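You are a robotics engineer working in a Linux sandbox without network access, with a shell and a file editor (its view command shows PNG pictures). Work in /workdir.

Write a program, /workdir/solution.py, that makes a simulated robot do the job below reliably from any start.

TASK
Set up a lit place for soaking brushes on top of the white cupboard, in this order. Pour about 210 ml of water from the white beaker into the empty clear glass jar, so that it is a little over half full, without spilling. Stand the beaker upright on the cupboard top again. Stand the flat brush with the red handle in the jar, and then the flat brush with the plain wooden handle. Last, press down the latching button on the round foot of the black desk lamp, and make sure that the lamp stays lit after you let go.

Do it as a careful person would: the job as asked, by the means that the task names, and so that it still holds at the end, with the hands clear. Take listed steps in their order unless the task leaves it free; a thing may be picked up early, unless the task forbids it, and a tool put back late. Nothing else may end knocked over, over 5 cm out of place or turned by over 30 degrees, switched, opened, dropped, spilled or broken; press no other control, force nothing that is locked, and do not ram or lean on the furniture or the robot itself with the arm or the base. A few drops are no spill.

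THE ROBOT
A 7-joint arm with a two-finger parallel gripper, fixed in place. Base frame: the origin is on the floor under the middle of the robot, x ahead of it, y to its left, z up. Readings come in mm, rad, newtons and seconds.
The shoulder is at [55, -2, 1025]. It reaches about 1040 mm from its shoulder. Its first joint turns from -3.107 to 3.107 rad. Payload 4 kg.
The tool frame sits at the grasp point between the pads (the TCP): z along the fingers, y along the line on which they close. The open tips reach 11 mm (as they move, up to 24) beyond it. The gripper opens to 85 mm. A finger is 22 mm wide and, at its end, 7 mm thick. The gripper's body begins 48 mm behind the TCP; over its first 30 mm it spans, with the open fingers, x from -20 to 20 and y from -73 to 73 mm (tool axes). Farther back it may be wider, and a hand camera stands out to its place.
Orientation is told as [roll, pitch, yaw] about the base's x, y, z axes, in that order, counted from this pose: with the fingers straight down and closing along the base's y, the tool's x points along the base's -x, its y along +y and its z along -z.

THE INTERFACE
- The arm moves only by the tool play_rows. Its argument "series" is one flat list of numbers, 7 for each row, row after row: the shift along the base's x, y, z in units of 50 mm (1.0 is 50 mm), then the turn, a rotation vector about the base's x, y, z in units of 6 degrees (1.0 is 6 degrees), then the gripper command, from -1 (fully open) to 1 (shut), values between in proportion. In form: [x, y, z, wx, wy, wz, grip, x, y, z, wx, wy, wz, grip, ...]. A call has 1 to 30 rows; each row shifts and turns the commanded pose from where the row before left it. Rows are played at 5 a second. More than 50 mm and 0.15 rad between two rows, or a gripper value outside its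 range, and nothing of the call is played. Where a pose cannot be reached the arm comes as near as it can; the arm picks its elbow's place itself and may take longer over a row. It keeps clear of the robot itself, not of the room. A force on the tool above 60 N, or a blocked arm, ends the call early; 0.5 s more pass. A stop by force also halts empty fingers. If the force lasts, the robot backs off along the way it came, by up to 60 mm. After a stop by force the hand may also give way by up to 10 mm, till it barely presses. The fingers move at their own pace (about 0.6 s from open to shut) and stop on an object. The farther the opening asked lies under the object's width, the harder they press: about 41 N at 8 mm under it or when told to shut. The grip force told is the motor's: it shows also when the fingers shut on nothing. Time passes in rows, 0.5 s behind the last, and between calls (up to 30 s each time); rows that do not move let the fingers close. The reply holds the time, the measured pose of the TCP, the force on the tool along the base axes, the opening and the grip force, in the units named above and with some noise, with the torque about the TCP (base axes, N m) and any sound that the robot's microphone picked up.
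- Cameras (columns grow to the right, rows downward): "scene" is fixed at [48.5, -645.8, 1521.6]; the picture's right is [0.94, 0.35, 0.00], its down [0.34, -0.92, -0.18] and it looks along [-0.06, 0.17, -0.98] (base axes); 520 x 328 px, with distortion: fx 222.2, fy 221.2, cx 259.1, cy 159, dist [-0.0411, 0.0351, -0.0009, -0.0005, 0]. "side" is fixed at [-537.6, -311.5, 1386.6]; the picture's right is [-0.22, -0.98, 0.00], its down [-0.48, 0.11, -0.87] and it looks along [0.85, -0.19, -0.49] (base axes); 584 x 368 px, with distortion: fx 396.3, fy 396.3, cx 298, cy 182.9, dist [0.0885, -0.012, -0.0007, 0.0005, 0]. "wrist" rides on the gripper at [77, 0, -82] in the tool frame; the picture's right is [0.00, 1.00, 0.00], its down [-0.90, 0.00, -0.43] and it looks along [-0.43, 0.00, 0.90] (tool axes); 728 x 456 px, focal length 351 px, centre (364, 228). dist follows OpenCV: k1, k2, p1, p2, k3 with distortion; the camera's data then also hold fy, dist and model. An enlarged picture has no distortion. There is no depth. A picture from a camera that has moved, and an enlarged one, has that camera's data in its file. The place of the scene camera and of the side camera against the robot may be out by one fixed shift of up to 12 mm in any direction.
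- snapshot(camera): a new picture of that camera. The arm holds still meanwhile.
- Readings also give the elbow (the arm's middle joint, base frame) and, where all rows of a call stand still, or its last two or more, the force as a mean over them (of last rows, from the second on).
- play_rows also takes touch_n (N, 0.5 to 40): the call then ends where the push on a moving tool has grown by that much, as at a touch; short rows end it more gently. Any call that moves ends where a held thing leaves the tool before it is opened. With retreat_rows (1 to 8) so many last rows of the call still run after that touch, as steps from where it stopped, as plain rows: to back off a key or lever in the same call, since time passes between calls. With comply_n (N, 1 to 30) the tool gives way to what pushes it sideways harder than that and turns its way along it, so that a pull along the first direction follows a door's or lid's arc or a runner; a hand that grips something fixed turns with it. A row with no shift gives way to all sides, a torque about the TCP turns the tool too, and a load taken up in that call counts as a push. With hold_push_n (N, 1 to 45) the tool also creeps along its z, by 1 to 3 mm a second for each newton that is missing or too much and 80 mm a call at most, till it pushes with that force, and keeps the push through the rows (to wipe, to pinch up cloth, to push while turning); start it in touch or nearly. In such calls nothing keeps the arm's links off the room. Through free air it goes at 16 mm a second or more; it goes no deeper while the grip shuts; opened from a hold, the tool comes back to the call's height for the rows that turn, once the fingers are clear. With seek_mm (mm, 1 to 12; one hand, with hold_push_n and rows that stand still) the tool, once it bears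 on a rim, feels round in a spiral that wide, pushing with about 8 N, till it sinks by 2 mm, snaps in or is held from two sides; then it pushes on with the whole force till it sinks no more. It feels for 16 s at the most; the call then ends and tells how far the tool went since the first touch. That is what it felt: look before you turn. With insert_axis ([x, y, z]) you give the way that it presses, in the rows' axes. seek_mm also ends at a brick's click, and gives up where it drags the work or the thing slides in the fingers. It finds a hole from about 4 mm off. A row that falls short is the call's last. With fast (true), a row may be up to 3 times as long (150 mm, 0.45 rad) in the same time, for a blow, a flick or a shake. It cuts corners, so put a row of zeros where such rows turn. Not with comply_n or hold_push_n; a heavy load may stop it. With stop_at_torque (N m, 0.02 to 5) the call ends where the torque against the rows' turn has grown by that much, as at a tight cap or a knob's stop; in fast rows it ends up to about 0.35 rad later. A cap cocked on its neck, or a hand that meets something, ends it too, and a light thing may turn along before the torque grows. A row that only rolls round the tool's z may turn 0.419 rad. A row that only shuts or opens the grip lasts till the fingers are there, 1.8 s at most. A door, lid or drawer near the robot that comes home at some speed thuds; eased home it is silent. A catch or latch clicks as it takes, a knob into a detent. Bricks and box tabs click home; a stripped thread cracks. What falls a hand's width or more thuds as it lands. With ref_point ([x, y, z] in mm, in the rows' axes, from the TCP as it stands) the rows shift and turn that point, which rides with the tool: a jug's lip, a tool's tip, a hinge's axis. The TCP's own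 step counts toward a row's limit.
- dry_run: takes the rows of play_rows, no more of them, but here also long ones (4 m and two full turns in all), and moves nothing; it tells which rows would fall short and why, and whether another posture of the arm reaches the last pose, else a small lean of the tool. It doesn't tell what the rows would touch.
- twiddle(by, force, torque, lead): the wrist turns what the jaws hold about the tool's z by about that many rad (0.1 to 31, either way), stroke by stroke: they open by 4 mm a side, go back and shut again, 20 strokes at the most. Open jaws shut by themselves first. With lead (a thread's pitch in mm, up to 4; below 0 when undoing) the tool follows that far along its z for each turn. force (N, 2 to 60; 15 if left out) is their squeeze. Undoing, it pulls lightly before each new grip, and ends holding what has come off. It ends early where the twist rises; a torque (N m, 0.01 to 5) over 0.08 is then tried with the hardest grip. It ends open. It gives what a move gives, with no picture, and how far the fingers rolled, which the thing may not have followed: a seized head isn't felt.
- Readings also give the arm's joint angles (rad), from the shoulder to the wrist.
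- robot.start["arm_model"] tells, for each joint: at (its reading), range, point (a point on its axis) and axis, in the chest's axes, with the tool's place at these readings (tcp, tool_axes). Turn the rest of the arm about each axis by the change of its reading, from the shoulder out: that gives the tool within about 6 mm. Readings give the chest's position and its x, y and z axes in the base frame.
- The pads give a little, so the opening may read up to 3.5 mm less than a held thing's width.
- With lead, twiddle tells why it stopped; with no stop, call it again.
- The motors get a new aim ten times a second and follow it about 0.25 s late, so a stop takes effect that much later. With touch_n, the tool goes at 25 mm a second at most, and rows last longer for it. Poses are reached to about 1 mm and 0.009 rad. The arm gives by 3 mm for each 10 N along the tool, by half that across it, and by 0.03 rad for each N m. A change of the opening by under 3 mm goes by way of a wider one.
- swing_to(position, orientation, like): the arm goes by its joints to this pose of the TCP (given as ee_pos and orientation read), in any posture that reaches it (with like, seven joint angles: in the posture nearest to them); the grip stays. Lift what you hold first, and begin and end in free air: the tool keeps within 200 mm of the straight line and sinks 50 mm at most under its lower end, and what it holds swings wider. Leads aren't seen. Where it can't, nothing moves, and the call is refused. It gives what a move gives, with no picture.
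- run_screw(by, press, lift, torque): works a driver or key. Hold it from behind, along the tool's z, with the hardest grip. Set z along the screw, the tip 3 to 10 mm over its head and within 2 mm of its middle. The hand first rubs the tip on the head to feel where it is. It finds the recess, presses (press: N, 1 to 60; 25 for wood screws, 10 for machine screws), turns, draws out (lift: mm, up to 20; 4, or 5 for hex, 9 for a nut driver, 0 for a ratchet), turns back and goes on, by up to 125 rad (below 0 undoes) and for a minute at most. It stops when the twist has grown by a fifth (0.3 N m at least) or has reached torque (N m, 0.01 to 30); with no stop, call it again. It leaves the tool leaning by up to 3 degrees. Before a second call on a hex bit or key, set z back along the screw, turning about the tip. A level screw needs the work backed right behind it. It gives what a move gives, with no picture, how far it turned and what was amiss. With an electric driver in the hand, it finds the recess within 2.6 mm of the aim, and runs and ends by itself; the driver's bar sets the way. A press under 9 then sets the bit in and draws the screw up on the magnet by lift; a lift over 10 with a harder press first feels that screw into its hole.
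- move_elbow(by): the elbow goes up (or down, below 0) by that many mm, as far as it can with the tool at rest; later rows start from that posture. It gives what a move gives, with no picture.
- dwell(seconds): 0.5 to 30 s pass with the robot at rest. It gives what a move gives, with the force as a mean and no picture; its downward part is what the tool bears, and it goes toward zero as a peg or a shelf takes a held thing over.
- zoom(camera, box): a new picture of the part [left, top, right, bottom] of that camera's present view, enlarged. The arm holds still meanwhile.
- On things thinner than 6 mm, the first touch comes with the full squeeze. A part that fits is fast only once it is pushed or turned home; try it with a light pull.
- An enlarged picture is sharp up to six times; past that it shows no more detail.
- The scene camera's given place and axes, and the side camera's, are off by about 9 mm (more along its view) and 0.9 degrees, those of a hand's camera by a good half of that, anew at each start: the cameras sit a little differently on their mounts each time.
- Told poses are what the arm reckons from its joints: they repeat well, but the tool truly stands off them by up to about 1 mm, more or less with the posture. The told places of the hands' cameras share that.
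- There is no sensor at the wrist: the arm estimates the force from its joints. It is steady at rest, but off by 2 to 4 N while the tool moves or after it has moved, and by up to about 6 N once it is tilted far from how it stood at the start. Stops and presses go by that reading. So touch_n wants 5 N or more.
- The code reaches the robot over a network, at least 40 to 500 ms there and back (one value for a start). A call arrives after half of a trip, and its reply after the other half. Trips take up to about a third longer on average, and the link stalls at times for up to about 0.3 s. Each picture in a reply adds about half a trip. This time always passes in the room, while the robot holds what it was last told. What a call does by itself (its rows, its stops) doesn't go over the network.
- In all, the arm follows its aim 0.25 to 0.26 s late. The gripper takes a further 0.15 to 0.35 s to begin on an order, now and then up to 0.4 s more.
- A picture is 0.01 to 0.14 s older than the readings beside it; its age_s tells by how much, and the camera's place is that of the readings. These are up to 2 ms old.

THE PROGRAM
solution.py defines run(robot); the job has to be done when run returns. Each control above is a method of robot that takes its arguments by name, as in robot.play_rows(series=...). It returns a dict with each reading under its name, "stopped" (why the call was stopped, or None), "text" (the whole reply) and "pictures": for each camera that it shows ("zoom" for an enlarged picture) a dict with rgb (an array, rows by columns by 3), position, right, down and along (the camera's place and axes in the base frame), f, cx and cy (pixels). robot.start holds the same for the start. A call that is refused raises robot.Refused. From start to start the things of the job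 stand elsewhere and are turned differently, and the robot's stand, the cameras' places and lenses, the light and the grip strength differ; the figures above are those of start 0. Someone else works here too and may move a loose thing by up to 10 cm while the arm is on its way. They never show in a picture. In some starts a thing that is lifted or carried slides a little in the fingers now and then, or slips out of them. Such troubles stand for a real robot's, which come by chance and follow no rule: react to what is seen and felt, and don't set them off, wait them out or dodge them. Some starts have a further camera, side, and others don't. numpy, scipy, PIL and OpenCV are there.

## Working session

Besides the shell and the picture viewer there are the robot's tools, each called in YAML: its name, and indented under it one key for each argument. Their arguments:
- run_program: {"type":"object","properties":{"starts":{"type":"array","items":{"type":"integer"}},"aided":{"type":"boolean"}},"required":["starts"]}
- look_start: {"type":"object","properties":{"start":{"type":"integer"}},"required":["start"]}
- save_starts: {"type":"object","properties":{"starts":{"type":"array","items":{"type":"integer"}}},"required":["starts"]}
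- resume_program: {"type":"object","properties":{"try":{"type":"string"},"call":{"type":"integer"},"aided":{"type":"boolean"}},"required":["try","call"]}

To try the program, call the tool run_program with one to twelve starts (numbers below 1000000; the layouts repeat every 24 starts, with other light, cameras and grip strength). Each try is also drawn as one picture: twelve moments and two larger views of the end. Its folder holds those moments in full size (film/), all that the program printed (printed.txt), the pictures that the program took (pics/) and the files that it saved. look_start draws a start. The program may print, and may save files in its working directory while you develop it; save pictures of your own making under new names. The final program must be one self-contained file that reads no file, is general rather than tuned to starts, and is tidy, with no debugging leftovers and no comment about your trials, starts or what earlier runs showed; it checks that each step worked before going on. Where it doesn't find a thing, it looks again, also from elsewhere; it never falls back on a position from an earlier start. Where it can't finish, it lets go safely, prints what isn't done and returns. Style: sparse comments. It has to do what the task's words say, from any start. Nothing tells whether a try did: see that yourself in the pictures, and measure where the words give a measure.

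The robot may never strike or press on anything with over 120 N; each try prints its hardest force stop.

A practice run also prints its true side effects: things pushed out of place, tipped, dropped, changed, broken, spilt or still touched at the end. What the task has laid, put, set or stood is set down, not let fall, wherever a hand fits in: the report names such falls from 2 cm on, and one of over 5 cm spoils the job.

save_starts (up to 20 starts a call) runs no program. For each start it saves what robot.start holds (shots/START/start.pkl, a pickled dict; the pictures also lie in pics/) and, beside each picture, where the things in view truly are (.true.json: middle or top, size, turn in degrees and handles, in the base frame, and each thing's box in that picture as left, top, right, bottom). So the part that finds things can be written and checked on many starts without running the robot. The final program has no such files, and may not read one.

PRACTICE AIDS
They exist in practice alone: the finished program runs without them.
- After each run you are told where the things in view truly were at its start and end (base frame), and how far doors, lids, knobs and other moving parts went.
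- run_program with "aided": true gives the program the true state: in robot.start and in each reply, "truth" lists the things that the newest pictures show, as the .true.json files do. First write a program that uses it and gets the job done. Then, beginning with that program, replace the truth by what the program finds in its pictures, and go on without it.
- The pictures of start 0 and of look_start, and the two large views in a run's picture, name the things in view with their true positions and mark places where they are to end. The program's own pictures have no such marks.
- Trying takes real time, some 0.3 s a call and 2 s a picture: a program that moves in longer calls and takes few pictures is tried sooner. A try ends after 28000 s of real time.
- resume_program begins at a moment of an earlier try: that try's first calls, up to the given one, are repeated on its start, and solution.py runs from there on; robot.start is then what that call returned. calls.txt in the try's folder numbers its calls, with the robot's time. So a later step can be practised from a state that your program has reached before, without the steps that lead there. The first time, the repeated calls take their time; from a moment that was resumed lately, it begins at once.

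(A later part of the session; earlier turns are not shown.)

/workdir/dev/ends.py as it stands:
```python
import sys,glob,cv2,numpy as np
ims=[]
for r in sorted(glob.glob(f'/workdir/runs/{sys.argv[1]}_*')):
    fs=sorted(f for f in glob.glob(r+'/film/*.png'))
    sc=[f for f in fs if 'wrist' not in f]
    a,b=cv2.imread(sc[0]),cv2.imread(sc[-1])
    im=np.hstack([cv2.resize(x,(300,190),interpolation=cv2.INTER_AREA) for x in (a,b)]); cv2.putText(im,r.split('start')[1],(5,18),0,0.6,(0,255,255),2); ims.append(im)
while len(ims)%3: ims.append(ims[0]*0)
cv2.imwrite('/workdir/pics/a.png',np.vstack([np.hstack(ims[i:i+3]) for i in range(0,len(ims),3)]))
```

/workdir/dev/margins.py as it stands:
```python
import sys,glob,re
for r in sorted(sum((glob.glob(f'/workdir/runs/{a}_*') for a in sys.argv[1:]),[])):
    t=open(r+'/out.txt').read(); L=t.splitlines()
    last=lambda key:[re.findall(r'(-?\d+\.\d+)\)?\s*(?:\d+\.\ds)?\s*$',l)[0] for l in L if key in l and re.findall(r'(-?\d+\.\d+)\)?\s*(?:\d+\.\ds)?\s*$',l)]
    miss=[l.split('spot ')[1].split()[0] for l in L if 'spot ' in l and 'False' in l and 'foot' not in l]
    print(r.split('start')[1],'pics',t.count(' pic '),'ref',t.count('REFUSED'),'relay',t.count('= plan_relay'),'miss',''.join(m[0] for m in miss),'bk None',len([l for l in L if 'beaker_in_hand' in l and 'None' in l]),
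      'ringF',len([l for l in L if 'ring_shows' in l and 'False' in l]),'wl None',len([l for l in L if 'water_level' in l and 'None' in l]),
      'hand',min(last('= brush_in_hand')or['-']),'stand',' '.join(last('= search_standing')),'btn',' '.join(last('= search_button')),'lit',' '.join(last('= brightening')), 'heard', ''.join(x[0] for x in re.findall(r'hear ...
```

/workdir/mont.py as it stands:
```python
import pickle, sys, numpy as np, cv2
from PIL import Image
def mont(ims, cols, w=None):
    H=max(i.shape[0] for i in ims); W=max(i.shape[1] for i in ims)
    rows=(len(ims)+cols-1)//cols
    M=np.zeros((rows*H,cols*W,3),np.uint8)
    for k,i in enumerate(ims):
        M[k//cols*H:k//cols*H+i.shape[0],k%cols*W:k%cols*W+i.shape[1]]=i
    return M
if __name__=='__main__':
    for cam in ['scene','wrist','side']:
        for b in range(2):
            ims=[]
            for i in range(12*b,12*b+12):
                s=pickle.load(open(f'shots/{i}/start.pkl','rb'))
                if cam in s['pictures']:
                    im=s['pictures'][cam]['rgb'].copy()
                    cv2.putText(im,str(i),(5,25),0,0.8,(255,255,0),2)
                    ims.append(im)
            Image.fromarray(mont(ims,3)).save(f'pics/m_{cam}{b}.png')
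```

View /workdir/pics/a.png

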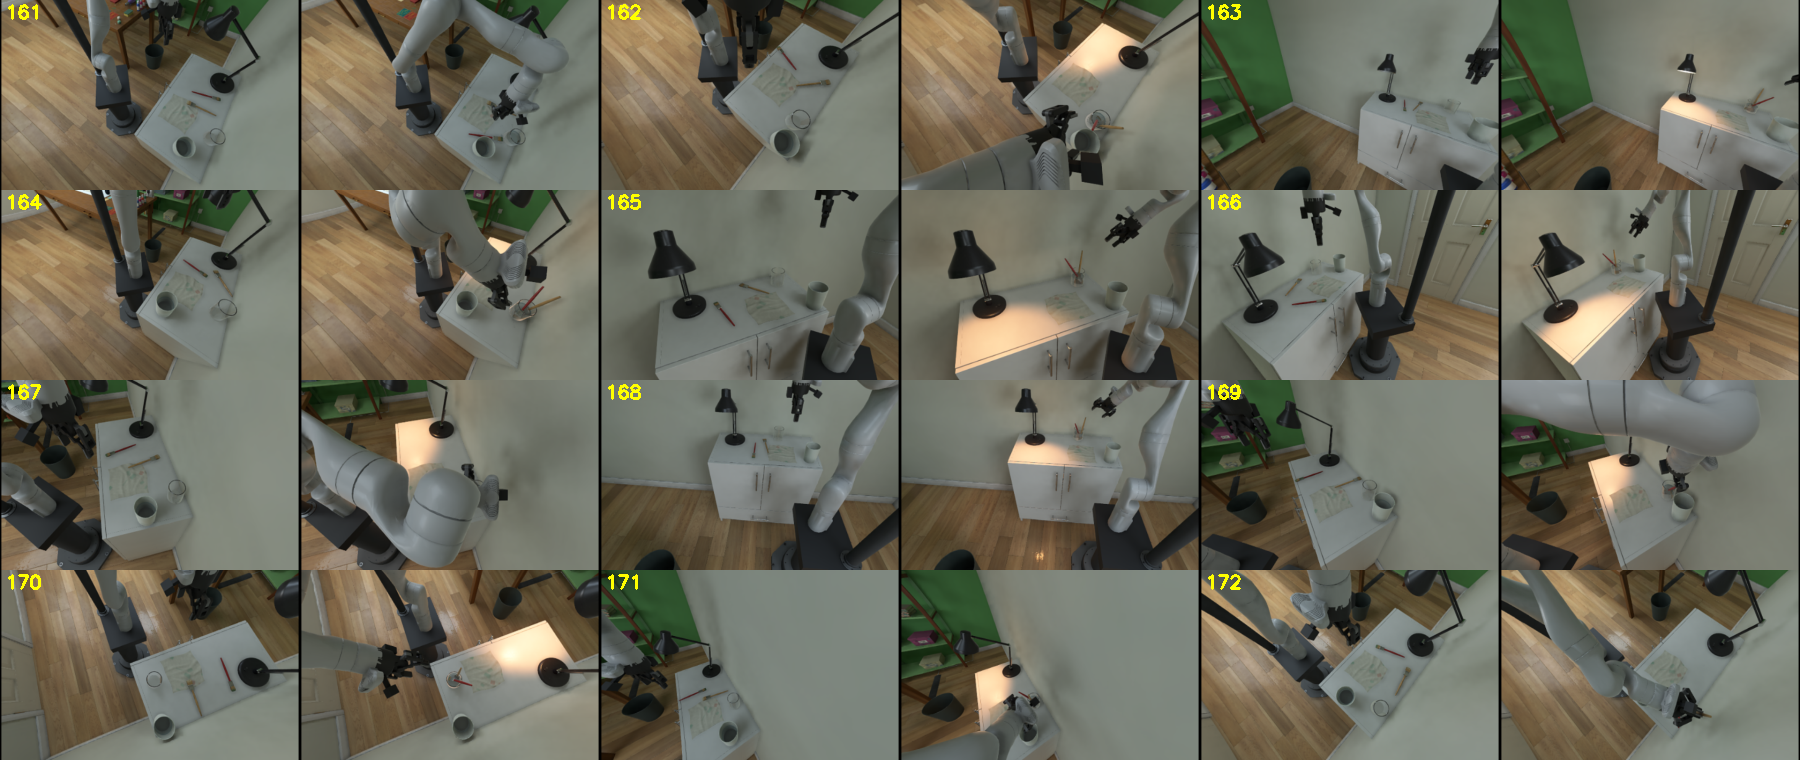

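run_program:
  starts: [173,174,175,176,177,178,179,180,181,182,183,184]

```text
start 173: the program ran to its end; ended at 345 s after 169 calls; force stops 0; side effects: none; picture: runs/034_start173/film.png
truly, at the start (base frame, mm): white beaker middle [265.0, -460.0, 860.0], turned -1.0 degrees; water jar middle [424.0, -561.0, 847.0], turned 127.0 degrees; supply cupboard top top [564.0, -281.0, 800.0], turned -135.0 degrees; red flat brush middle [654.0, -180.0, 805.0], turned 137.0 degrees; water jar top [424.0, -561.0, 805.0], turned 127.0 degrees; wooden paste brush middle [651.0, -368.0, 805.0], turned -109.0 degrees; desk lamp switch middle [750.0, -180.0, 822.0], slid to -0.0 (shut 0.0, open 2.0); paint rag middle [431.0, -325.0, 801.0], its own corners [[285.0, -326.0, 801.0], [422.0, -464.0, 801.0], [563.0, -327.0, 802.0], [427.0, -189.0, 802.0]], 100% lying open; desk lamp middle [732.0, -96.0, 1028.0], turned -135.0 degrees
truly, at the end (base frame, mm): white beaker middle [264.0, -461.0, 860.0], turned 2.0 degrees; water jar middle [424.0, -561.0, 847.0], turned 127.0 degrees; supply cupboard top top [564.0, -281.0, 800.0], turned -135.0 degrees; red flat brush middle [411.0, -580.0, 886.0], turned 59.0 degrees; water jar top [424.0, -561.0, 805.0], turned 127.0 degrees; wooden paste brush middle [445.0, -584.0, 903.0], turned 127.0 degrees; paint rag middle [431.0, -325.0, 801.0], its own corners [[285.0, -326.0, 801.0], [422.0, -464.0, 801.0], [563.0, -327.0, 802.0], [427.0, -189.0, 802.0]], 100% lying open
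truly, parts that move: desk lamp switch slides from 0 (shut) to 2 (open) mm: -0 at the start, -0 to 1.5 on the way, -0 at the end; right supply cupboard door turns from 0 (shut) to 108 (open) degrees: 0 at the start, 0 to 0 on the way, 0 at the end; left supply cupboard door turns from 0 (shut) to 108 (open) degrees: 0 at the start, 0 to 0 on the way, 0 at the end
The jar holds about 208 ml.
Trying again: the red brush has been moved.
Both brushes stand in the water and the lamp is lit.

start 174: the program ran to its end; ended at 301 s after 133 calls; force stops 0; side effects: none; picture: runs/034_start174/film.png
truly, at the start (base frame, mm): white beaker middle [392.0, -418.0, 860.0], turned -11.0 degrees; water jar middle [538.0, -529.0, 847.0], turned 51.0 degrees; supply cupboard top top [635.0, -210.0, 800.0], turned -135.0 degrees; red flat brush middle [608.0, -85.0, 805.0], turned -45.0 degrees; water jar top [538.0, -529.0, 805.0], turned 51.0 degrees; wooden paste brush middle [578.0, -125.0, 805.0], turned 137.0 degrees; desk lamp switch middle [821.0, -109.0, 822.0], slid to -0.0 (shut 0.0, open 2.0)
truly, at the end (base frame, mm): white beaker middle [392.0, -419.0, 860.0], turned -10.0 degrees; water jar middle [538.0, -529.0, 847.0], turned 51.0 degrees; supply cupboard top top [635.0, -210.0, 800.0], turned -135.0 degrees; red flat brush middle [539.0, -505.0, 887.0], turned -90.0 degrees; water jar top [538.0, -529.0, 805.0], turned 51.0 degrees; wooden paste brush middle [506.0, -528.0, 905.0], turned 1.0 degrees; desk lamp switch middle [821.0, -109.0, 822.0], slid to -0.0 (shut 0.0, open 2.0); paint rag middle [502.0, -254.0, 801.0], its own corners [[356.0, -255.0, 801.0], [493.0, -393.0, 801.0], [634.0, -256.0, 802.0], [498.0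, -118.0, 802.0]], 100% lying open
truly, parts that move: desk lamp switch slides from 0 (shut) to 2 (open) mm: -0 at the start, -0 to 1.5 on the way, -0 at the end; right supply cupboard door turns from 0 (shut) to 108 (open) degrees: 0 at the start, 0 to 0 on the way, 0 at the end; left supply cupboard door turns from 0 (shut) to 108 (open) degrees: 0 at the start, 0 to 0 on the way, 0 at the end
The jar holds about 210 ml.
Both brushes stand in the water and the lamp is lit.

start 175: the program ran to its end; ended at 324 s after 166 calls; force stops 0; side effects: none; picture: runs/034_start175/film.png
truly, at the start (base frame, mm): white beaker middle [228.0, -372.0, 860.0], turned -3.0 degrees; water jar middle [335.0, -453.0, 847.0], turned 13.0 degrees; supply cupboard top top [494.0, -140.0, 800.0], turned -135.0 degrees; red flat brush middle [590.0, -141.0, 805.0], turned 129.0 degrees; water jar top [335.0, -453.0, 805.0], turned 13.0 degrees; wooden paste brush middle [482.0, -255.0, 806.0], turned 125.0 degrees; desk lamp switch middle [680.0, -38.0, 822.0], slid to -0.0 (shut 0.0, open 2.0); paint rag middle [360.0, -183.0, 801.0], its own corners [[214.0, -184.0, 801.0], [351.0, -323.0, 801.0], [492.0, -186.0, 802.0], [356.0, -47.0, 802.0]], 100% lying open
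truly, at the end (base frame, mm): white beaker middle [227.0, -371.0, 860.0], turned -6.0 degrees; water jar middle [335.0, -453.0, 847.0], turned 13.0 degrees; supply cupboard top top [494.0, -140.0, 800.0], turned -135.0 degrees; red flat brush middle [324.0, -474.0, 886.0], turned 60.0 degrees; water jar top [335.0, -453.0, 805.0], turned 13.0 degrees; wooden paste brush middle [304.0, -453.0, 905.0], turned -3.0 degrees; desk lamp switch middle [680.0, -38.0, 822.0], slid to -0.0 (shut 0.0, open 2.0); paint rag middle [360.0, -183.0, 801.0], its own corners [[214.0, -184.0, 801.0], [352.0, -323.0, 801.0], [492.0, -185.0, 802.0], [356.0, -47.0, 802.0]], 100% lying open
truly, parts that move: desk lamp switch slides from 0 (shut) to 2 (open) mm: -0 at the start, -0 to 1.7 on the way, -0 at the end; left supply cupboard door turns from 0 (shut) to 108 (open) degrees: 0 at the start, 0 to 0 on the way, 0 at the end; right supply cupboard door turns from 0 (shut) to 108 (open) degrees: 0 at the start, 0 to 0 on the way, 0 at the end
The jar holds about 210 ml.
Both brushes stand in the water and the lamp is lit.

start 176: the program ran to its end; ended at 276 s after 128 calls; force stops 0; side effects: none; picture: runs/034_start176/film.png
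truly, at the start (base frame, mm): white beaker middle [62.0, -482.0, 860.0], turned 166.0 degrees; water jar middle [209.0, -627.0, 847.0], turned -168.0 degrees; supply cupboard top top [400.0, -498.0, 800.0], turned 180.0 degrees; red flat brush middle [466.0, -482.0, 805.0], turned -71.0 degrees; water jar top [209.0, -627.0, 805.0], turned -168.0 degrees; wooden paste brush middle [349.0, -590.0, 805.0], turned -80.0 degrees; desk lamp switch middle [603.0, -558.0, 822.0], slid to -0.0 (shut 0.0, open 2.0); paint rag middle [275.0, -434.0, 801.0], its own corners [[171.0, -332.0, 801.0], [170.0, -527.0, 801.0], [366.0, -529.0, 801.0], [368.0, -335.0, 802.0]], 100% lying open
truly, at the end (base frame, mm): white beaker middle [59.0, -482.0, 860.0], turned 162.0 degrees; water jar middle [209.0, -627.0, 847.0], turned -168.0 degrees; supply cupboard top top [400.0, -498.0, 800.0], turned 180.0 degrees; red flat brush middle [232.0, -622.0, 886.0], turned -169.0 degrees; water jar top [209.0, -627.0, 805.0], turned -168.0 degrees; wooden paste brush middle [223.0, -657.0, 903.0], turned 114.0 degrees; desk lamp switch middle [603.0, -558.0, 822.0], slid to -0.0 (shut 0.0, open 2.0); paint rag middle [275.0, -435.0, 801.0], its own corners [[171.0, -332.0, 801.0], [170.0, -527.0, 801.0], [367.0, -530.0, 802.0], [368.0, -335.0, 802.0]], 100% lying open
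truly, parts that move: desk lamp switch slides from 0 (shut) to 2 (open) mm: -0 at the start, -0 to 1.5 on the way, -0 at the end; right supply cupboard door turns from 0 (shut) to 108 (open) degrees: 0 at the start, 0 to 0 on the way, 0 at the end; left supply cupboard door turns from 0 (shut) to 108 (open) degrees: 0 at the start, 0 to 0 on the way, 0 at the end
The jar holds about 210 ml.
Both brushes stand in the water and the lamp is lit.

start 177: the program ran to its end; ended at 314 s after 156 calls; force stops 0; side effects: none; picture: runs/034_start177/film.png
truly, at the start (base frame, mm): white beaker middle [290.0, -427.0, 860.0], turned 91.0 degrees; water jar middle [492.0, -370.0, 847.0], turned -137.0 degrees; supply cupboard top top [529.0, -175.0, 800.0], turned -135.0 degrees; red flat brush middle [545.0, -60.0, 805.0], turned -35.0 degrees; water jar top [492.0, -370.0, 805.0], turned -137.0 degrees; wooden paste brush middle [621.0, -262.0, 805.0], turned -161.0 degrees; desk lamp switch middle [715.0, -74.0, 822.0], slid to -0.0 (shut 0.0, open 2.0)
truly, at the end (base frame, mm): white beaker middle [290.0, -429.0, 860.0], turned 88.0 degrees; water jar middle [492.0, -370.0, 847.0], turned -137.0 degrees; supply cupboard top top [529.0, -175.0, 800.0], turned -135.0 degrees; red flat brush middle [515.0, -363.0, 886.0], turned -166.0 degrees; water jar top [492.0, -370.0, 805.0], turned -137.0 degrees; wooden paste brush middle [500.0, -400.0, 905.0], turned 100.0 degrees; desk lamp switch middle [715.0, -74.0, 822.0], slid to -0.0 (shut 0.0, open 2.0); paint rag middle [400.0, -219.0, 801.0], its own corners [[255.0, -223.0, 801.0], [395.0, -358.0, 801.0], [529.0, -219.0, 802.0], [394.0, -83.0, 802.0]], 100% lying open
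truly, parts that move: desk lamp switch slides from 0 (shut) to 2 (open) mm: -0 at the start, -0 to 1.7 on the way, -0 at the end; left supply cupboard door turns from 0 (shut) to 108 (open) degrees: 0 at the start, 0 to 0 on the way, 0 at the end; right supply cupboard door turns from 0 (shut) to 108 (open) degrees: 0 at the start, 0 to 0 on the way, 0 at the end
The jar holds about 204 ml.
Both brushes stand in the water and the lamp is lit.

start 178: the program ran to its end; ended at 377 s after 173 calls; force stops 0; side effects: none; picture: runs/034_start178/film.png
truly, at the start (base frame, mm): white beaker middle [200.0, -355.0, 860.0], turned 154.0 degrees; water jar middle [386.0, -509.0, 847.0], turned -103.0 degrees; supply cupboard top top [494.0, -211.0, 800.0], turned -135.0 degrees; red flat brush middle [567.0, -106.0, 805.0], turned -53.0 degrees; water jar top [386.0, -509.0, 805.0], turned -103.0 degrees; wooden paste brush middle [519.0, -265.0, 805.0], turned 107.0 degrees; desk lamp switch middle [680.0, -109.0, 822.0], slid to -0.0 (shut 0.0, open 2.0)
truly, at the end (base frame, mm): white beaker middle [200.0, -353.0, 860.0], turned 156.0 degrees; water jar middle [386.0, -509.0, 847.0], turned -103.0 degrees; supply cupboard top top [494.0, -211.0, 800.0], turned -135.0 degrees; red flat brush middle [408.0, -499.0, 886.0], turned -156.0 degrees; water jar top [386.0, -509.0, 805.0], turned -103.0 degrees; wooden paste brush middle [387.0, -478.0, 905.0], turned -92.0 degrees; desk lamp switch middle [680.0, -109.0, 822.0], slid to -0.0 (shut 0.0, open 2.0); paint rag middle [360.0, -254.0, 801.0], its own corners [[214.0, -255.0, 801.0], [351.0, -394.0, 801.0], [492.0, -256.0, 802.0], [356.0, -118.0, 802.0]], 100% lying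 open
truly, parts that move: desk lamp switch slides from 0 (shut) to 2 (open) mm: -0 at the start, -0 to 1.7 on the way, -0 at the end; right supply cupboard door turns from 0 (shut) to 108 (open) degrees: 0 at the start, 0 to 0 on the way, 0 at the end; left supply cupboard door turns from 0 (shut) to 108 (open) degrees: 0 at the start, 0 to 0 on the way, 0 at the end
The jar holds about 210 ml.
Both brushes stand in the water and the lamp is lit.

start 179: the program ran to its end; ended at 327 s after 140 calls; force stops 0; side effects: none; picture: runs/034_start179/film.png
truly, at the start (base frame, mm): white beaker middle [33.0, -457.0, 860.0], turned -161.0 degrees; water jar middle [49.0, -609.0, 847.0], turned -42.0 degrees; supply cupboard top top [350.0, -498.0, 800.0], turned -180.0 degrees; red flat brush middle [373.0, -404.0, 805.0], turned 96.0 degrees; water jar top [49.0, -609.0, 805.0], turned -42.0 degrees; wooden paste brush middle [383.0, -586.0, 805.0], turned -6.0 degrees; desk lamp switch middle [553.0, -558.0, 822.0], slid to -0.0 (shut 0.0, open 2.0); desk lamp middle [600.0, -486.0, 1028.0], turned 180.0 degrees; paint rag middle [225.0, -434.0, 801.0], its own corners [[121.0, -332.0, 801.0], [120.0, -527.0, 801.0], [317.0, -529.0, 802.0], [318.0, -335.0, 802.0]], 100% lying open
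truly, at the end (base frame, mm): white beaker middle [34.0, -457.0, 860.0], turned -155.0 degrees; water jar middle [49.0, -609.0, 847.0], turned -42.0 degrees; supply cupboard top top [350.0, -498.0, 800.0], turned -180.0 degrees; red flat brush middle [30.0, -623.0, 886.0], turned 30.0 degrees; water jar top [49.0, -609.0, 805.0], turned -42.0 degrees; wooden paste brush middle [25.0, -587.0, 903.0], turned -42.0 degrees; desk lamp switch middle [553.0, -558.0, 822.0], slid to -0.0 (shut 0.0, open 2.0); paint rag middle [225.0, -434.0, 801.0], its own corners [[121.0, -332.0, 801.0], [120.0, -527.0, 801.0], [317.0, -529.0, 802.0], [318.0, -335.0, 802.0]], 100% lying open
truly, parts that move: desk lamp switch slides from 0 (shut) to 2 (open) mm: -0 at the start, -0 to 1.5 on the way, -0 at the end; right supply cupboard door turns from 0 (shut) to 108 (open) degrees: 0 at the start, 0 to 0 on the way, 0 at the end; left supply cupboard door turns from 0 (shut) to 108 (open) degrees: 0 at the start, 0 to 0 on the way, 0 at the end
The jar holds about 208 ml.
Both brushes stand in the water and the lamp is lit.

start 180: the program ran to its end; ended at 324 s after 165 calls; force stops 0; side effects: none; picture: runs/034_start180/film.png
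truly, at the start (base frame, mm): white beaker middle [76.0, -599.0, 860.0], turned 152.0 degrees; water jar middle [225.0, -647.0, 847.0], turned -18.0 degrees; supply cupboard top top [400.0, -498.0, 800.0], turned 180.0 degrees; red flat brush middle [488.0, -472.0, 805.0], turned -120.0 degrees; water jar top [225.0, -647.0, 805.0], turned -18.0 degrees; wooden paste brush middle [387.0, -485.0, 805.0], turned 87.0 degrees; desk lamp switch middle [603.0, -558.0, 822.0], slid to -0.0 (shut 0.0, open 2.0); paint rag middle [275.0, -434.0, 801.0], its own corners [[171.0, -332.0, 801.0], [170.0, -527.0, 801.0], [366.0, -530.0, 802.0], [368.0, -335.0, 802.0]], 100% lying open
truly, at the end (base frame, mm): white beaker middle [76.0, -599.0, 860.0], turned 151.0 degrees; water jar middle [225.0, -647.0, 847.0], turned -18.0 degrees; supply cupboard top top [400.0, -498.0, 800.0], turned 180.0 degrees; red flat brush middle [201.0, -648.0, 886.0], turned 5.0 degrees; wooden paste brush middle [217.0, -678.0, 904.0], turned 77.0 degrees; paint rag middle [279.0, -440.0, 801.0], its own corners [[169.0, -344.0, 801.0], [180.0, -539.0, 801.0], [376.0, -529.0, 802.0], [366.0, -335.0, 802.0]], 100% lying open; desk lamp middle [650.0, -486.0, 1028.0], turned 180.0 degrees
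truly, parts that move: desk lamp switch slides from 0 (shut) to 2 (open) mm: -0 at the start, -0 to 1.4 on the way, -0 at the end; right supply cupboard door turns from 0 (shut) to 108 (open) degrees: 0 at the start, 0 to 0 on the way, 0 at the end; left supply cupboard door turns from 0 (shut) to 108 (open) degrees: 0 at the start, 0 to 0 on the way, 0 at the end
The jar holds about 209 ml.
Both brushes stand in the water and the lamp is lit.

start 181: the program ran to its end; ended at 312 s after 147 calls; force stops 0; side effects: none; picture: runs/034_start181/film.png
truly, at the start (base frame, mm): white beaker middle [192.0, -228.0, 860.0], turned -79.0 degrees; water jar middle [324.0, -392.0, 847.0], turned -79.0 degrees; supply cupboard top top [529.0, -104.0, 800.0], turned -135.0 degrees; red flat brush middle [561.0, -6.0, 805.0], turned 145.0 degrees; water jar top [324.0, -392.0, 805.0], turned -79.0 degrees; wooden paste brush middle [595.0, -233.0, 805.0], turned -124.0 degrees; paint rag middle [396.0, -148.0, 801.0], its own corners [[250.0, -149.0, 801.0], [387.0, -287.0, 801.0], [528.0, -150.0, 802.0], [391.0, -12.0, 802.0]], 100% lying open; desk lamp middle [697.0, 81.0, 1028.0], turned -135.0 degrees
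truly, at the end (base frame, mm): white beaker middle [191.0, -226.0, 860.0], turned -81.0 degrees; water jar middle [324.0, -392.0, 847.0], turned -79.0 degrees; supply cupboard top top [529.0, -104.0, 800.0], turned -135.0 degrees; red flat brush middle [312.0, -412.0, 887.0], turned 58.0 degrees; water jar top [324.0, -392.0, 805.0], turned -79.0 degrees; wooden paste brush middle [292.0, -391.0, 905.0], turned 1.0 degrees; desk lamp switch middle [715.0, -3.0, 822.0], slid to -0.0 (shut 0.0, open 2.0); paint rag middle [396.0, -148.0, 801.0], its own corners [[250.0, -149.0, 801.0], [387.0, -287.0, 801.0], [528.0, -150.0, 802.0], [391.0, -12.0, 802.0]], 100% lying open
truly, parts that move: desk lamp switch slides from 0 (shut) to 2 (open) mm: -0 at the start, -0 to 1.7 on the way, -0 at the end; right supply cupboard door turns from 0 (shut) to 108 (open) degrees: 0 at the start, 0 to 0 on the way, 0 at the end; left supply cupboard door turns from 0 (shut) to 108 (open) degrees: 0 at the start, 0 to 0 on the way, 0 at the end
The jar holds about 205 ml.
Both brushes stand in the water and the lamp is lit.

start 182: the program ran to its end; ended at 250 s after 128 calls; force stops 0; side effects: none; picture: runs/034_start182/film.png
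truly, at the start (base frame, mm): white beaker middle [209.0, -363.0, 860.0], turned -65.0 degrees; water jar middle [342.0, -556.0, 847.0], turned -12.0 degrees; supply cupboard top top [529.0, -246.0, 800.0], turned -135.0 degrees; red flat brush middle [584.0, -191.0, 805.0], turned -31.0 degrees; water jar top [342.0, -556.0, 805.0], turned -12.0 degrees; wooden paste brush middle [616.0, -364.0, 805.0], turned 43.0 degrees; desk lamp switch middle [715.0, -144.0, 822.0], slid to -0.0 (shut 0.0, open 2.0); paint rag middle [396.0, -289.0, 801.0], its own corners [[250.0, -290.0, 801.0], [387.0, -429.0, 801.0], [528.0, -292.0, 802.0], [392.0, -153.0, 802.0]], 100% lying open
truly, at the end (base frame, mm): white beaker middle [208.0, -362.0, 860.0], turned -63.0 degrees; water jar middle [342.0, -556.0, 847.0], turned -12.0 degrees; supply cupboard top top [529.0, -246.0, 800.0], turned -135.0 degrees; red flat brush middle [366.0, -561.0, 886.0], turned 166.0 degrees; water jar top [342.0, -556.0, 805.0], turned -12.0 degrees; wooden paste brush middle [358.0, -528.0, 904.0], turned -116.0 degrees; desk lamp switch middle [715.0, -144.0, 822.0], slid to -0.0 (shut 0.0, open 2.0); paint rag middle [396.0, -289.0, 801.0], its own corners [[250.0, -290.0, 801.0], [387.0, -429.0, 801.0], [528.0, -292.0, 802.0], [392.0, -153.0, 802.0]], 100% lying open
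truly, parts that move: desk lamp switch slides from 0 (shut) to 2 (open) mm: -0 at the start, -0 to 1.6 on the way, -0 at the end; right supply cupboard door turns from 0 (shut) to 108 (open) degrees: 0 at the start, 0 to 0 on the way, 0 at the end; left supply cupboard door turns from 0 (shut) to 108 (open) degrees: 0 at the start, 0 to 0 on the way, 0 at the end
The jar holds about 210 ml.
Both brushes stand in the water and the lamp is lit.

start 183: the program ran to its end; ended at 309 s after 158 calls; force stops 0; side effects: none; picture: runs/034_start183/film.png
truly, at the start (base frame, mm): white beaker middle [392.0, -496.0, 860.0], turned 10.0 degrees; water jar middle [482.0, -377.0, 847.0], turned -121.0 degrees; supply cupboard top top [529.0, -175.0, 800.0], turned -135.0 degrees; red flat brush middle [565.0, -70.0, 805.0], turned -21.0 degrees; water jar top [482.0, -377.0, 805.0], turned -121.0 degrees; wooden paste brush middle [615.0, -278.0, 805.0], turned 64.0 degrees; desk lamp switch middle [715.0, -74.0, 822.0], slid to -0.0 (shut 0.0, open 2.0)
truly, at the end (base frame, mm): white beaker middle [390.0, -498.0, 860.0], turned 8.0 degrees; water jar middle [482.0, -377.0, 847.0], turned -121.0 degrees; supply cupboard top top [529.0, -175.0, 800.0], turned -135.0 degrees; red flat brush middle [477.0, -400.0, 886.0], turned 75.0 degrees; water jar top [482.0, -377.0, 805.0], turned -121.0 degrees; wooden paste brush middle [451.0, -378.0, 904.0], turned 4.0 degrees; desk lamp switch middle [715.0, -74.0, 822.0], slid to -0.0 (shut 0.0, open 2.0); paint rag middle [396.0, -218.0, 801.0], its own corners [[250.0, -220.0, 801.0], [387.0, -358.0, 801.0], [528.0, -221.0, 802.0], [392.0, -83.0, 802.0]], 100% lying open
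truly, parts that move: desk lamp switch slides from 0 (shut) to 2 (open) mm: -0 at the start, -0 to 1.7 on the way, -0 at the end; left supply cupboard door turns from 0 (shut) to 108 (open) degrees: 0 at the start, 0 to 0 on the way, 0 at the end; right supply cupboard door turns from 0 (shut) to 108 (open) degrees: 0 at the start, 0 to 0 on the way, 0 at the end
The jar holds about 204 ml.
Both brushes stand in the water and the lamp is lit.

start 184: the program ran to its end; ended at 315 s after 152 calls; force stops 0; side effects: none; picture: runs/034_start184/film.png
truly, at the start (base frame, mm): white beaker middle [258.0, -269.0, 860.0], turned -3.0 degrees; water jar middle [407.0, -479.0, 847.0], turned 123.0 degrees; supply cupboard top top [564.0, -140.0, 800.0], turned -135.0 degrees; red flat brush middle [588.0, -54.0, 805.0], turned 116.0 degrees; water jar top [407.0, -479.0, 805.0], turned 123.0 degrees; wooden paste brush middle [553.0, -350.0, 805.0], turned -168.0 degrees; desk lamp switch middle [750.0, -38.0, 822.0], slid to -0.0 (shut 0.0, open 2.0); paint rag middle [431.0, -183.0, 801.0], its own corners [[285.0, -184.0, 801.0], [422.0, -323.0, 801.0], [563.0, -186.0, 802.0], [427.0, -47.0, 802.0]], 100% lying open; desk lamp middle [732.0, 46.0, 1028.0], turned -135.0 degrees
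truly, at the end (base frame, mm): white beaker middle [259.0, -271.0, 860.0], turned -6.0 degrees; water jar middle [407.0, -479.0, 847.0], turned 123.0 degrees; supply cupboard top top [564.0, -140.0, 800.0], turned -135.0 degrees; red flat brush middle [387.0, -490.0, 886.0], turned 33.0 degrees; water jar top [407.0, -479.0, 805.0], turned 123.0 degrees; wooden paste brush middle [417.0, -509.0, 903.0], turned 107.0 degrees; paint rag middle [431.0, -183.0, 801.0], its own corners [[285.0, -184.0, 801.0], [422.0, -323.0, 801.0], [563.0, -186.0, 802.0], [427.0, -47.0, 802.0]], 100% lying open
truly, parts that move: desk lamp switch slides from 0 (shut) to 2 (open) mm: -0 at the start, -0 to 1.5 on the way, -0 at the end; right supply cupboard door turns from 0 (shut) to 108 (open) degrees: 0 at the start, 0 to 0 on the way, 0 at the end; left supply cupboard door turns from 0 (shut) to 108 (open) degrees: 0 at the start, 0 to 0 on the way, 0 at the end
The jar holds about 212 ml.
Both brushes stand in the water and the lamp is lit.
```

```bash
cd /workdir/dev; python3 margins.py 034; python3 ends.py 034
```

```text
173 pics 45 ref 1 relay 1 miss ww bk None 0 ringF 0 wl None 1 hand 0.71 stand 0.78 0.79 0.78 0.81 btn 0.04 0.29 0.40 0.38 lit 0.52 heard c
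174 pics 37 ref 3 relay 0 miss  bk None 0 ringF 0 wl None 0 hand 0.63 stand 0.60 0.83 0.85 0.79 btn 0.27 0.52 0.46 lit 0.45 heard c
175 pics 43 ref 2 relay 2 miss w bk None 0 ringF 0 wl None 2 hand 0.71 stand 0.85 0.82 0.84 0.81 btn 0.29 0.53 0.36 lit 0.49 heard c
176 pics 37 ref 1 relay 0 miss w bk None 0 ringF 0 wl None 0 hand 0.72 stand 0.83 0.82 0.83 0.82 btn 0.30 0.54 0.25 lit 0.37 heard c
177 pics 40 ref 1 relay 1 miss  bk None 0 ringF 0 wl None 0 hand 0.68 stand 0.80 0.71 0.74 0.73 btn 0.06 0.28 0.25 0.38 lit 0.45 heard c
178 pics 41 ref 3 relay 2 miss  bk None 0 ringF 0 wl None 0 hand 0.74 stand 0.90 0.79 0.88 0.84 btn 0.15 0.52 0.45 lit 0.54 heard c
179 pics 42 ref 2 relay 0 miss w bk None 0 ringF 0 wl None 3 hand 0.72 stand 0.79 0.69 0.79 0.40 0.58 btn 0.20 0.46 0.30 lit 0.50 heard c
180 pics 42 ref 1 relay 1 miss  bk None 0 ringF 2 wl None 0 hand 0.70 stand 0.86 0.78 0.86 0.83 btn 0.21 0.60 0.35 lit 0.45 heard c
181 pics 37 ref 5 relay 0 miss  bk None 0 ringF 0 wl None 0 hand 0.53 stand 0.87 0.56 0.79 0.80 btn 0.01 0.27 0.44 lit 0.59 heard c
182 pics 37 ref 0 relay 0 miss w bk None 0 ringF 0 wl None 0 hand 0.65 stand 0.86 0.71 0.84 0.77 btn 0.10 0.31 0.37 lit 0.48 heard c
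183 pics 39 ref 5 relay 1 miss w bk None 0 ringF 0 wl None 0 hand 0.70 stand 0.85 0.75 0.87 0.71 btn 0.18 0.49 0.45 lit 0.50 heard c
184 pics 41 ref 0 relay 1 miss w bk None 0 ringF 0 wl None 1 hand 0.56 stand 0.79 0.79 0.76 0.85 btn 0.12 0.59 0.47 lit 0.42 heard c
```

View /workdir/pics/a.png

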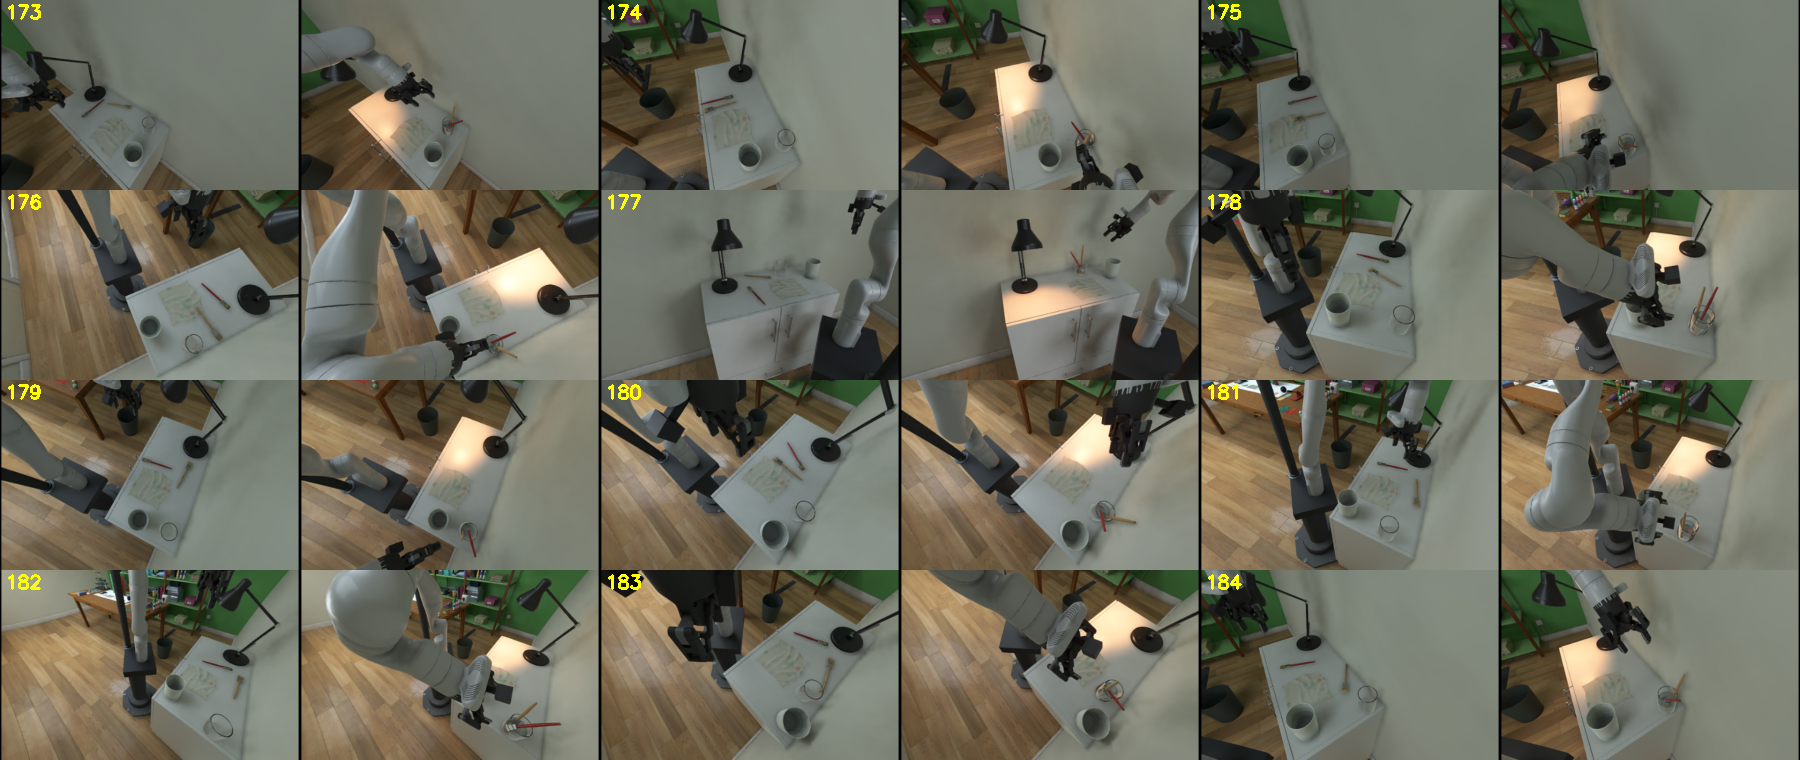

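```bash
cd /workdir/dev; cat common.py t_show.py mk_bh.py; grep -v -E "search_ring|= find |> find " ../runs/034_start178/out.txt | cut -c1-170 | sed -n '/stand_brush/,$p' | head -90
```

```text
import pickle, sys, numpy as np, cv2
sys.path.insert(0,'/workdir')
from PIL import Image
from mont import mont
RUNS=['011_start3','011_start8','016_start96','016_start100','016_start102','016_start109','016_start112','016_start113']
def load(r): return pickle.load(open(f'/workdir/runs/{r}/log.pkl','rb'))
def proj(p,P):
    d=np.asarray(P,float)-p['position']; z=d@p['along']
    return np.stack([p['cx']+p['f']*(d@p['right'])/z,p['cy']+p['f']*(d@p['down'])/z],-1)
def crop(p,P,half,size=400):
    d=np.asarray(P,float)-p['position']; z=d@p['along']; u,v=proj(p,P); h=half*p['f']/z; k=size/2/h
    M=np.array([[k,0,size/2-k*u],[0,k,size/2-k*v]])
    return cv2.warpAffine(p['rgb'],M,(size,size),flags=cv2.INTER_CUBIC),M
def save(ims,cols,name='a'): Image.fromarray(mont(ims,cols)).save(f'/workdir/pics/{name}.png')
def lib(*more):
    g={}
    exec(compile(''.join(open(f'/workdir/dev/{n}.py').read() for n in ('s1_kin','s2_arm','s3_see','s4_plans')+more),'lib','exec'),g); return g
np.set_printoptions(precision=2,suppress=True,linewidth=200)
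def cupboard(T):
    c=T['supply cupboard top_top']; a=np.radians(c['yaw']-180.); U=np.array([np.cos(a),np.sin(a),0]); return np.array(c['top'],float),U,np.cross([0,0,1.],U)
import sys, pickle, numpy as np, cv2
log = pickle.load(open(f'../runs/{sys.argv[1]}/log.pkl','rb'))
ims = [log[int(i)][1]['rgb'] for i in sys.argv[2:]]
while len(ims) % 2: ims.append(ims[0]*0)
im = np.vstack([np.hstack(ims[i:i+2]) for i in range(0,len(ims),2)])
cv2.imwrite('../pics/a.png', im[...,::-1])
from common import *
import glob,os
D=[]
for r in sorted(glob.glob('/workdir/runs/0[1-9][0-9]_*')):
    n=os.path.basename(r)
    if n<'018' or not os.path.exists(r+'/log.pkl'): continue
    L=load(n); name=None
    for l in open(r+'/out.txt'):
        if '> insert ' in l: name=l.split()[-1]
        if '= brush_in_hand V' in l and l.split('brush_in_hand V')[1][0].isdigit():
            i=int(l.split('brush_in_hand V')[1].split()[0]); D.append((n,i,name,L[i]))
print(len(D)); pickle.dump(D,open('bh.pkl','wb'))
  119 > stand_brush red
  119  > fetch red
  123    pic 19 call 55
  123    = search_brush V19 red [ 571.18 -110. -> (([ 627.39 -186.14  805.  ],R),0.89,True) 
  123    spot red True [ 566.91 -106.51  805.  ] 
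  123   = search_brush V19 wood [ 468.5  -213 -> (([ 489.44 -168.89  805.  ],R),0.89,True) 
  123   spot wood True [ 519.66 -264.22  805.  ] 
  123   = plan_brush ([ 627.39 -186.14  805 -> None 
  123   = plan_brush ([ 595.08 -150.12  805 -> ((150,20,0,1),[-0.2   0.06  0.    2.2   0.1   0.54  2.91],-37.47) 
  123   = plan_relay ([ 627.39 -186.14  805 -> ((85,-15,0,-1),[-0.53  0.86 -0.5   0.94  0.19  1.6  -0.78],([ 595.08 -150.12  805.  ],R)) 
  123   > pick red (85,-15,0,-1) [-0.53  0.86 -0.5   0.94  0.19  1.6  -0.78]
  126    play_rows call 56 at [ 508.5 -134.2 1006.4] F [-0.2, -0.5, -0.6] op 29.6 
  132    pic 20 call 59
  135    play_rows call 60 at [ 580.2 -124.   835.2] F [2.2, 1.2, -1.0] op 29.6 
  138    play_rows call 61 at [ 580.6 -124.2  825.5] F [1.5, 0.3, 0.9] op 30.0 stopped in row 11: the force on the tool changed by as much as was asked; the commanded pos
  139    play_rows call 62 at [ 580.8 -124.4  827.9] F [1.6, 0.8, -0.3] op 30.0 
  141    play_rows call 63 at [ 580.8 -124.3  827.8] F [1.6, 0.1, 0.2] op 9.6 
  142   > lay ([ 595.08 -150.12  805.  ],R)
  147    play_rows call 66 at [ 521.1 -122.4  834.2] F [0.0, 1.2, -0.2] op 9.6 
  149    play_rows call 67 at [ 521.3 -123.   827.7] F [-0.9, 1.0, 2.8] op 9.6 
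  150    play_rows call 68 at [ 520.8 -122.9  826.3] F [-0.3, 1.1, -0.8] op 30.0 
  157    pic 21 call 72
  157    = search_brush V21 red [ 533.7  -148. -> (([ 594.37 -149.05  805.  ],R),0.88,True) 
  157    spot red True [ 500.25 -115.26  805.  ] 
  157   = search_brush V21 wood [ 468.79 -213 -> (([ 489.83 -168.52  805.  ],R),0.60,True) 
  157   spot wood True [ 519.4  -264.05  805.  ] 
  157   = plan_brush ([ 594.37 -149.05  805 -> ((150,20,0,1),[-0.2   0.06  0.    2.2   0.1   0.54  2.92],-39.14) 
  157   > pick red (150,20,0,1) [-0.2   0.06  0.    2.2   0.1   0.54  2.92]
  160    play_rows call 73 at [ 465.2 -111.9 1012.9] F [0.5, -0.6, -1.1] op 30.0 
  173    pic 22 call 77
  176    play_rows call 78 at [444.5 -94.9 835.2] F [0.8, -0.2, -0.7] op 30.0 
  178    play_rows call 79 at [444.  -95.  825.9] F [1.2, -0.7, -0.8] op 30.0 stopped in row 10: the force on the tool changed by as much as was asked; the commanded pose
  179    play_rows call 80 at [444.2 -95.3 828. ] F [0.6, -0.1, -2.2] op 30.0 
  181    play_rows call 81 at [444.3 -95.2 828. ] F [0.5, 0.1, -2.8] op 9.6 
  185  > insert red
  191    pic 23 call 85
  191    spot jar True [ 386.21 -508.43  895.  ] 
  191   = brush_in_hand V23 ([ 294.8 -450.8 10 -> (([-141.57   -0.56   76.65],R),0.85) 
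  196   pic 24 call 88
  196   = brush_in_hand V24 ([ 430.6 -472.  10 -> (([-141.96   -0.56   77.18],R),0.85) 
  198   play_rows call 89 at [ 430.6 -472.  1085.1] F [-0.4, -1.7, -2.1] op 9.6 
  204   play_rows call 90 at [ 412.6 -481.9  967.7] F [0.1, -0.9, -2.1] op 9.6 
  207   play_rows call 91 at [ 413.4 -481.9  955.3] F [0.9, -1.7, 0.2] op 9.6 stopped in row 11: the force on the tool changed by as much as was asked; the commanded pose
  208   play_rows call 92 at [ 413.3 -482.5  956.2] F [-0.5, -1.8, -0.9] op 9.6 
  210   play_rows call 93 at [ 413.2 -482.5  956.4] F [-0.6, -1.2, -1.3] op 30.0 
  212   pic 25 call 95
  212  = insert  -> V25 2.4s
  212  > standing red (V25)
  216   pic 26 call 97
  216   spot jar True [ 385.58 -509.02  895.  ] 
  216   = search_standing (V25,V26) red [ 385.58 -> (([ 353.93 -522.74  805.  ],[ 458.66 -475.21  968.62]),0.90) 
  216  = standing  -> ([ 353.93 -522.74  805.  ],[ 458.66 -475.21  968.62]) 
  216 > stand_brush wood
  216  > fetch wood
  220    pic 27 call 99
  220    = search_brush V27 wood [ 468.74 -213 -> (([ 490.16 -169.48  805.  ],R),0.83,True) 
  220    spot wood True [ 519.49 -265.08  805.  ] 
  220   = plan_brush ([ 490.16 -169.48  805 -> None 
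  220   = plan_brush ([ 579.66 -170.68  805 -> ((150,20,0,1),[-0.84  0.69  0.    1.22 -0.34  1.36 -1.16],-23.45) 
  220   = plan_relay ([ 490.16 -169.48  805 -> ((85,0,0,-1),[-0.51  0.57  0.    1.37 -0.    1.2   2.37],([ 579.66 -170.68  805.  ],R)) 
  220   > pick wood (85,0,0,-1) [-0.51  0.57  0.    1.37 -0.    1.2   2.37]
  222    play_rows call 100 at [ 448.  -288.6 1002. ] F [1.4, 0.8, -0.5] op 30.0 
  229    pic 28 call 103
  232    play_rows call 104 at [ 514.6 -250.1  832.7] F [-0.1, -0.5, 0.1] op 30.0 
  235    play_rows call 105 at [ 514.4 -250.1  823.7] F [-0.1, 0.3, 0.7] op 30.0 stopped in row 10: the force on the tool changed by as much as was asked; the commanded p
  236    play_rows call 106 at [ 514.9 -250.2  825.7] F [0.7, -0.3, -0.4] op 30.0 
  238    play_rows call 107 at [ 514.8 -250.1  825.6] F [1.0, 0.0, -0.9] op 9.6 
  239   > lay ([ 579.66 -170.68  805.  ],R)
  244    play_rows call 110 at [ 536.9 -244.6  831.7] F [0.5, 0.5, -1.6] op 9.6 
  246    play_rows call 111 at [ 537.1 -244.6  825.5] F [0.6, 0.8, 2.8] op 9.6 
  248    play_rows call 112 at [ 536.4 -244.3  824.1] F [1.1, 1.7, 0.0] op 30.0 
  254    pic 29 call 115
  254    = search_brush V29 wood [ 477.24 -205 -> (([ 579.58 -171.69  805.  ],R),0.73,True) 
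  254    spot wood True [ 529.96 -258.52  805.  ] 
  254   = plan_brush ([ 579.58 -171.69  805 -> ((150,20,0,1),[-0.84  0.69  0.    1.22 -0.34  1.36 -1.15],-24.37) 
  254   > pick wood (150,20,0,1) [-0.84  0.69  0.    1.22 -0.34  1.36 -1.15]
  256    play_rows call 116 at [ 471.8 -285.5 1006.6] F [0.5, -0.2, -1.3] op 30.0 
  265    pic 30 call 119
  268    play_rows call 120 at [ 499.5 -309.2  834.6] F [0.7, 0.0, -1.0] op 30.0 
  271    play_rows call 121 at [ 499.2 -309.5  825.6] F [0.1, 0.1, -0.2] op 30.0 stopped in row 11: the force on the tool changed by as much as was asked; the commanded p
  272    play_rows call 122 at [ 499.3 -309.6  828. ] F [0.8, 0.2, -0.9] op 30.0 
  273    play_rows call 123 at [ 499.3 -309.5  827.8] F [1.1, 0.1, -1.8] op 9.6 
  278  > insert wood
  278    REFUSED swing_to it found no way there; nothing moved
  282    REFUSED swing_to it found no way there; nothing moved
  287    pic 31 call 130
  287    spot jar True [ 386.61 -507.89  895.  ] 
  287   = brush_in_hand V31 ([ 385.7 -352.6 10 -> (([-140.96   -0.36   76.87],R),0.76) 
  299   pic 32 call 135
  299   = brush_in_hand V32 ([ 386.9 -454.7 10 -> (([-141.25   -0.49   76.73],R),0.74) 
```

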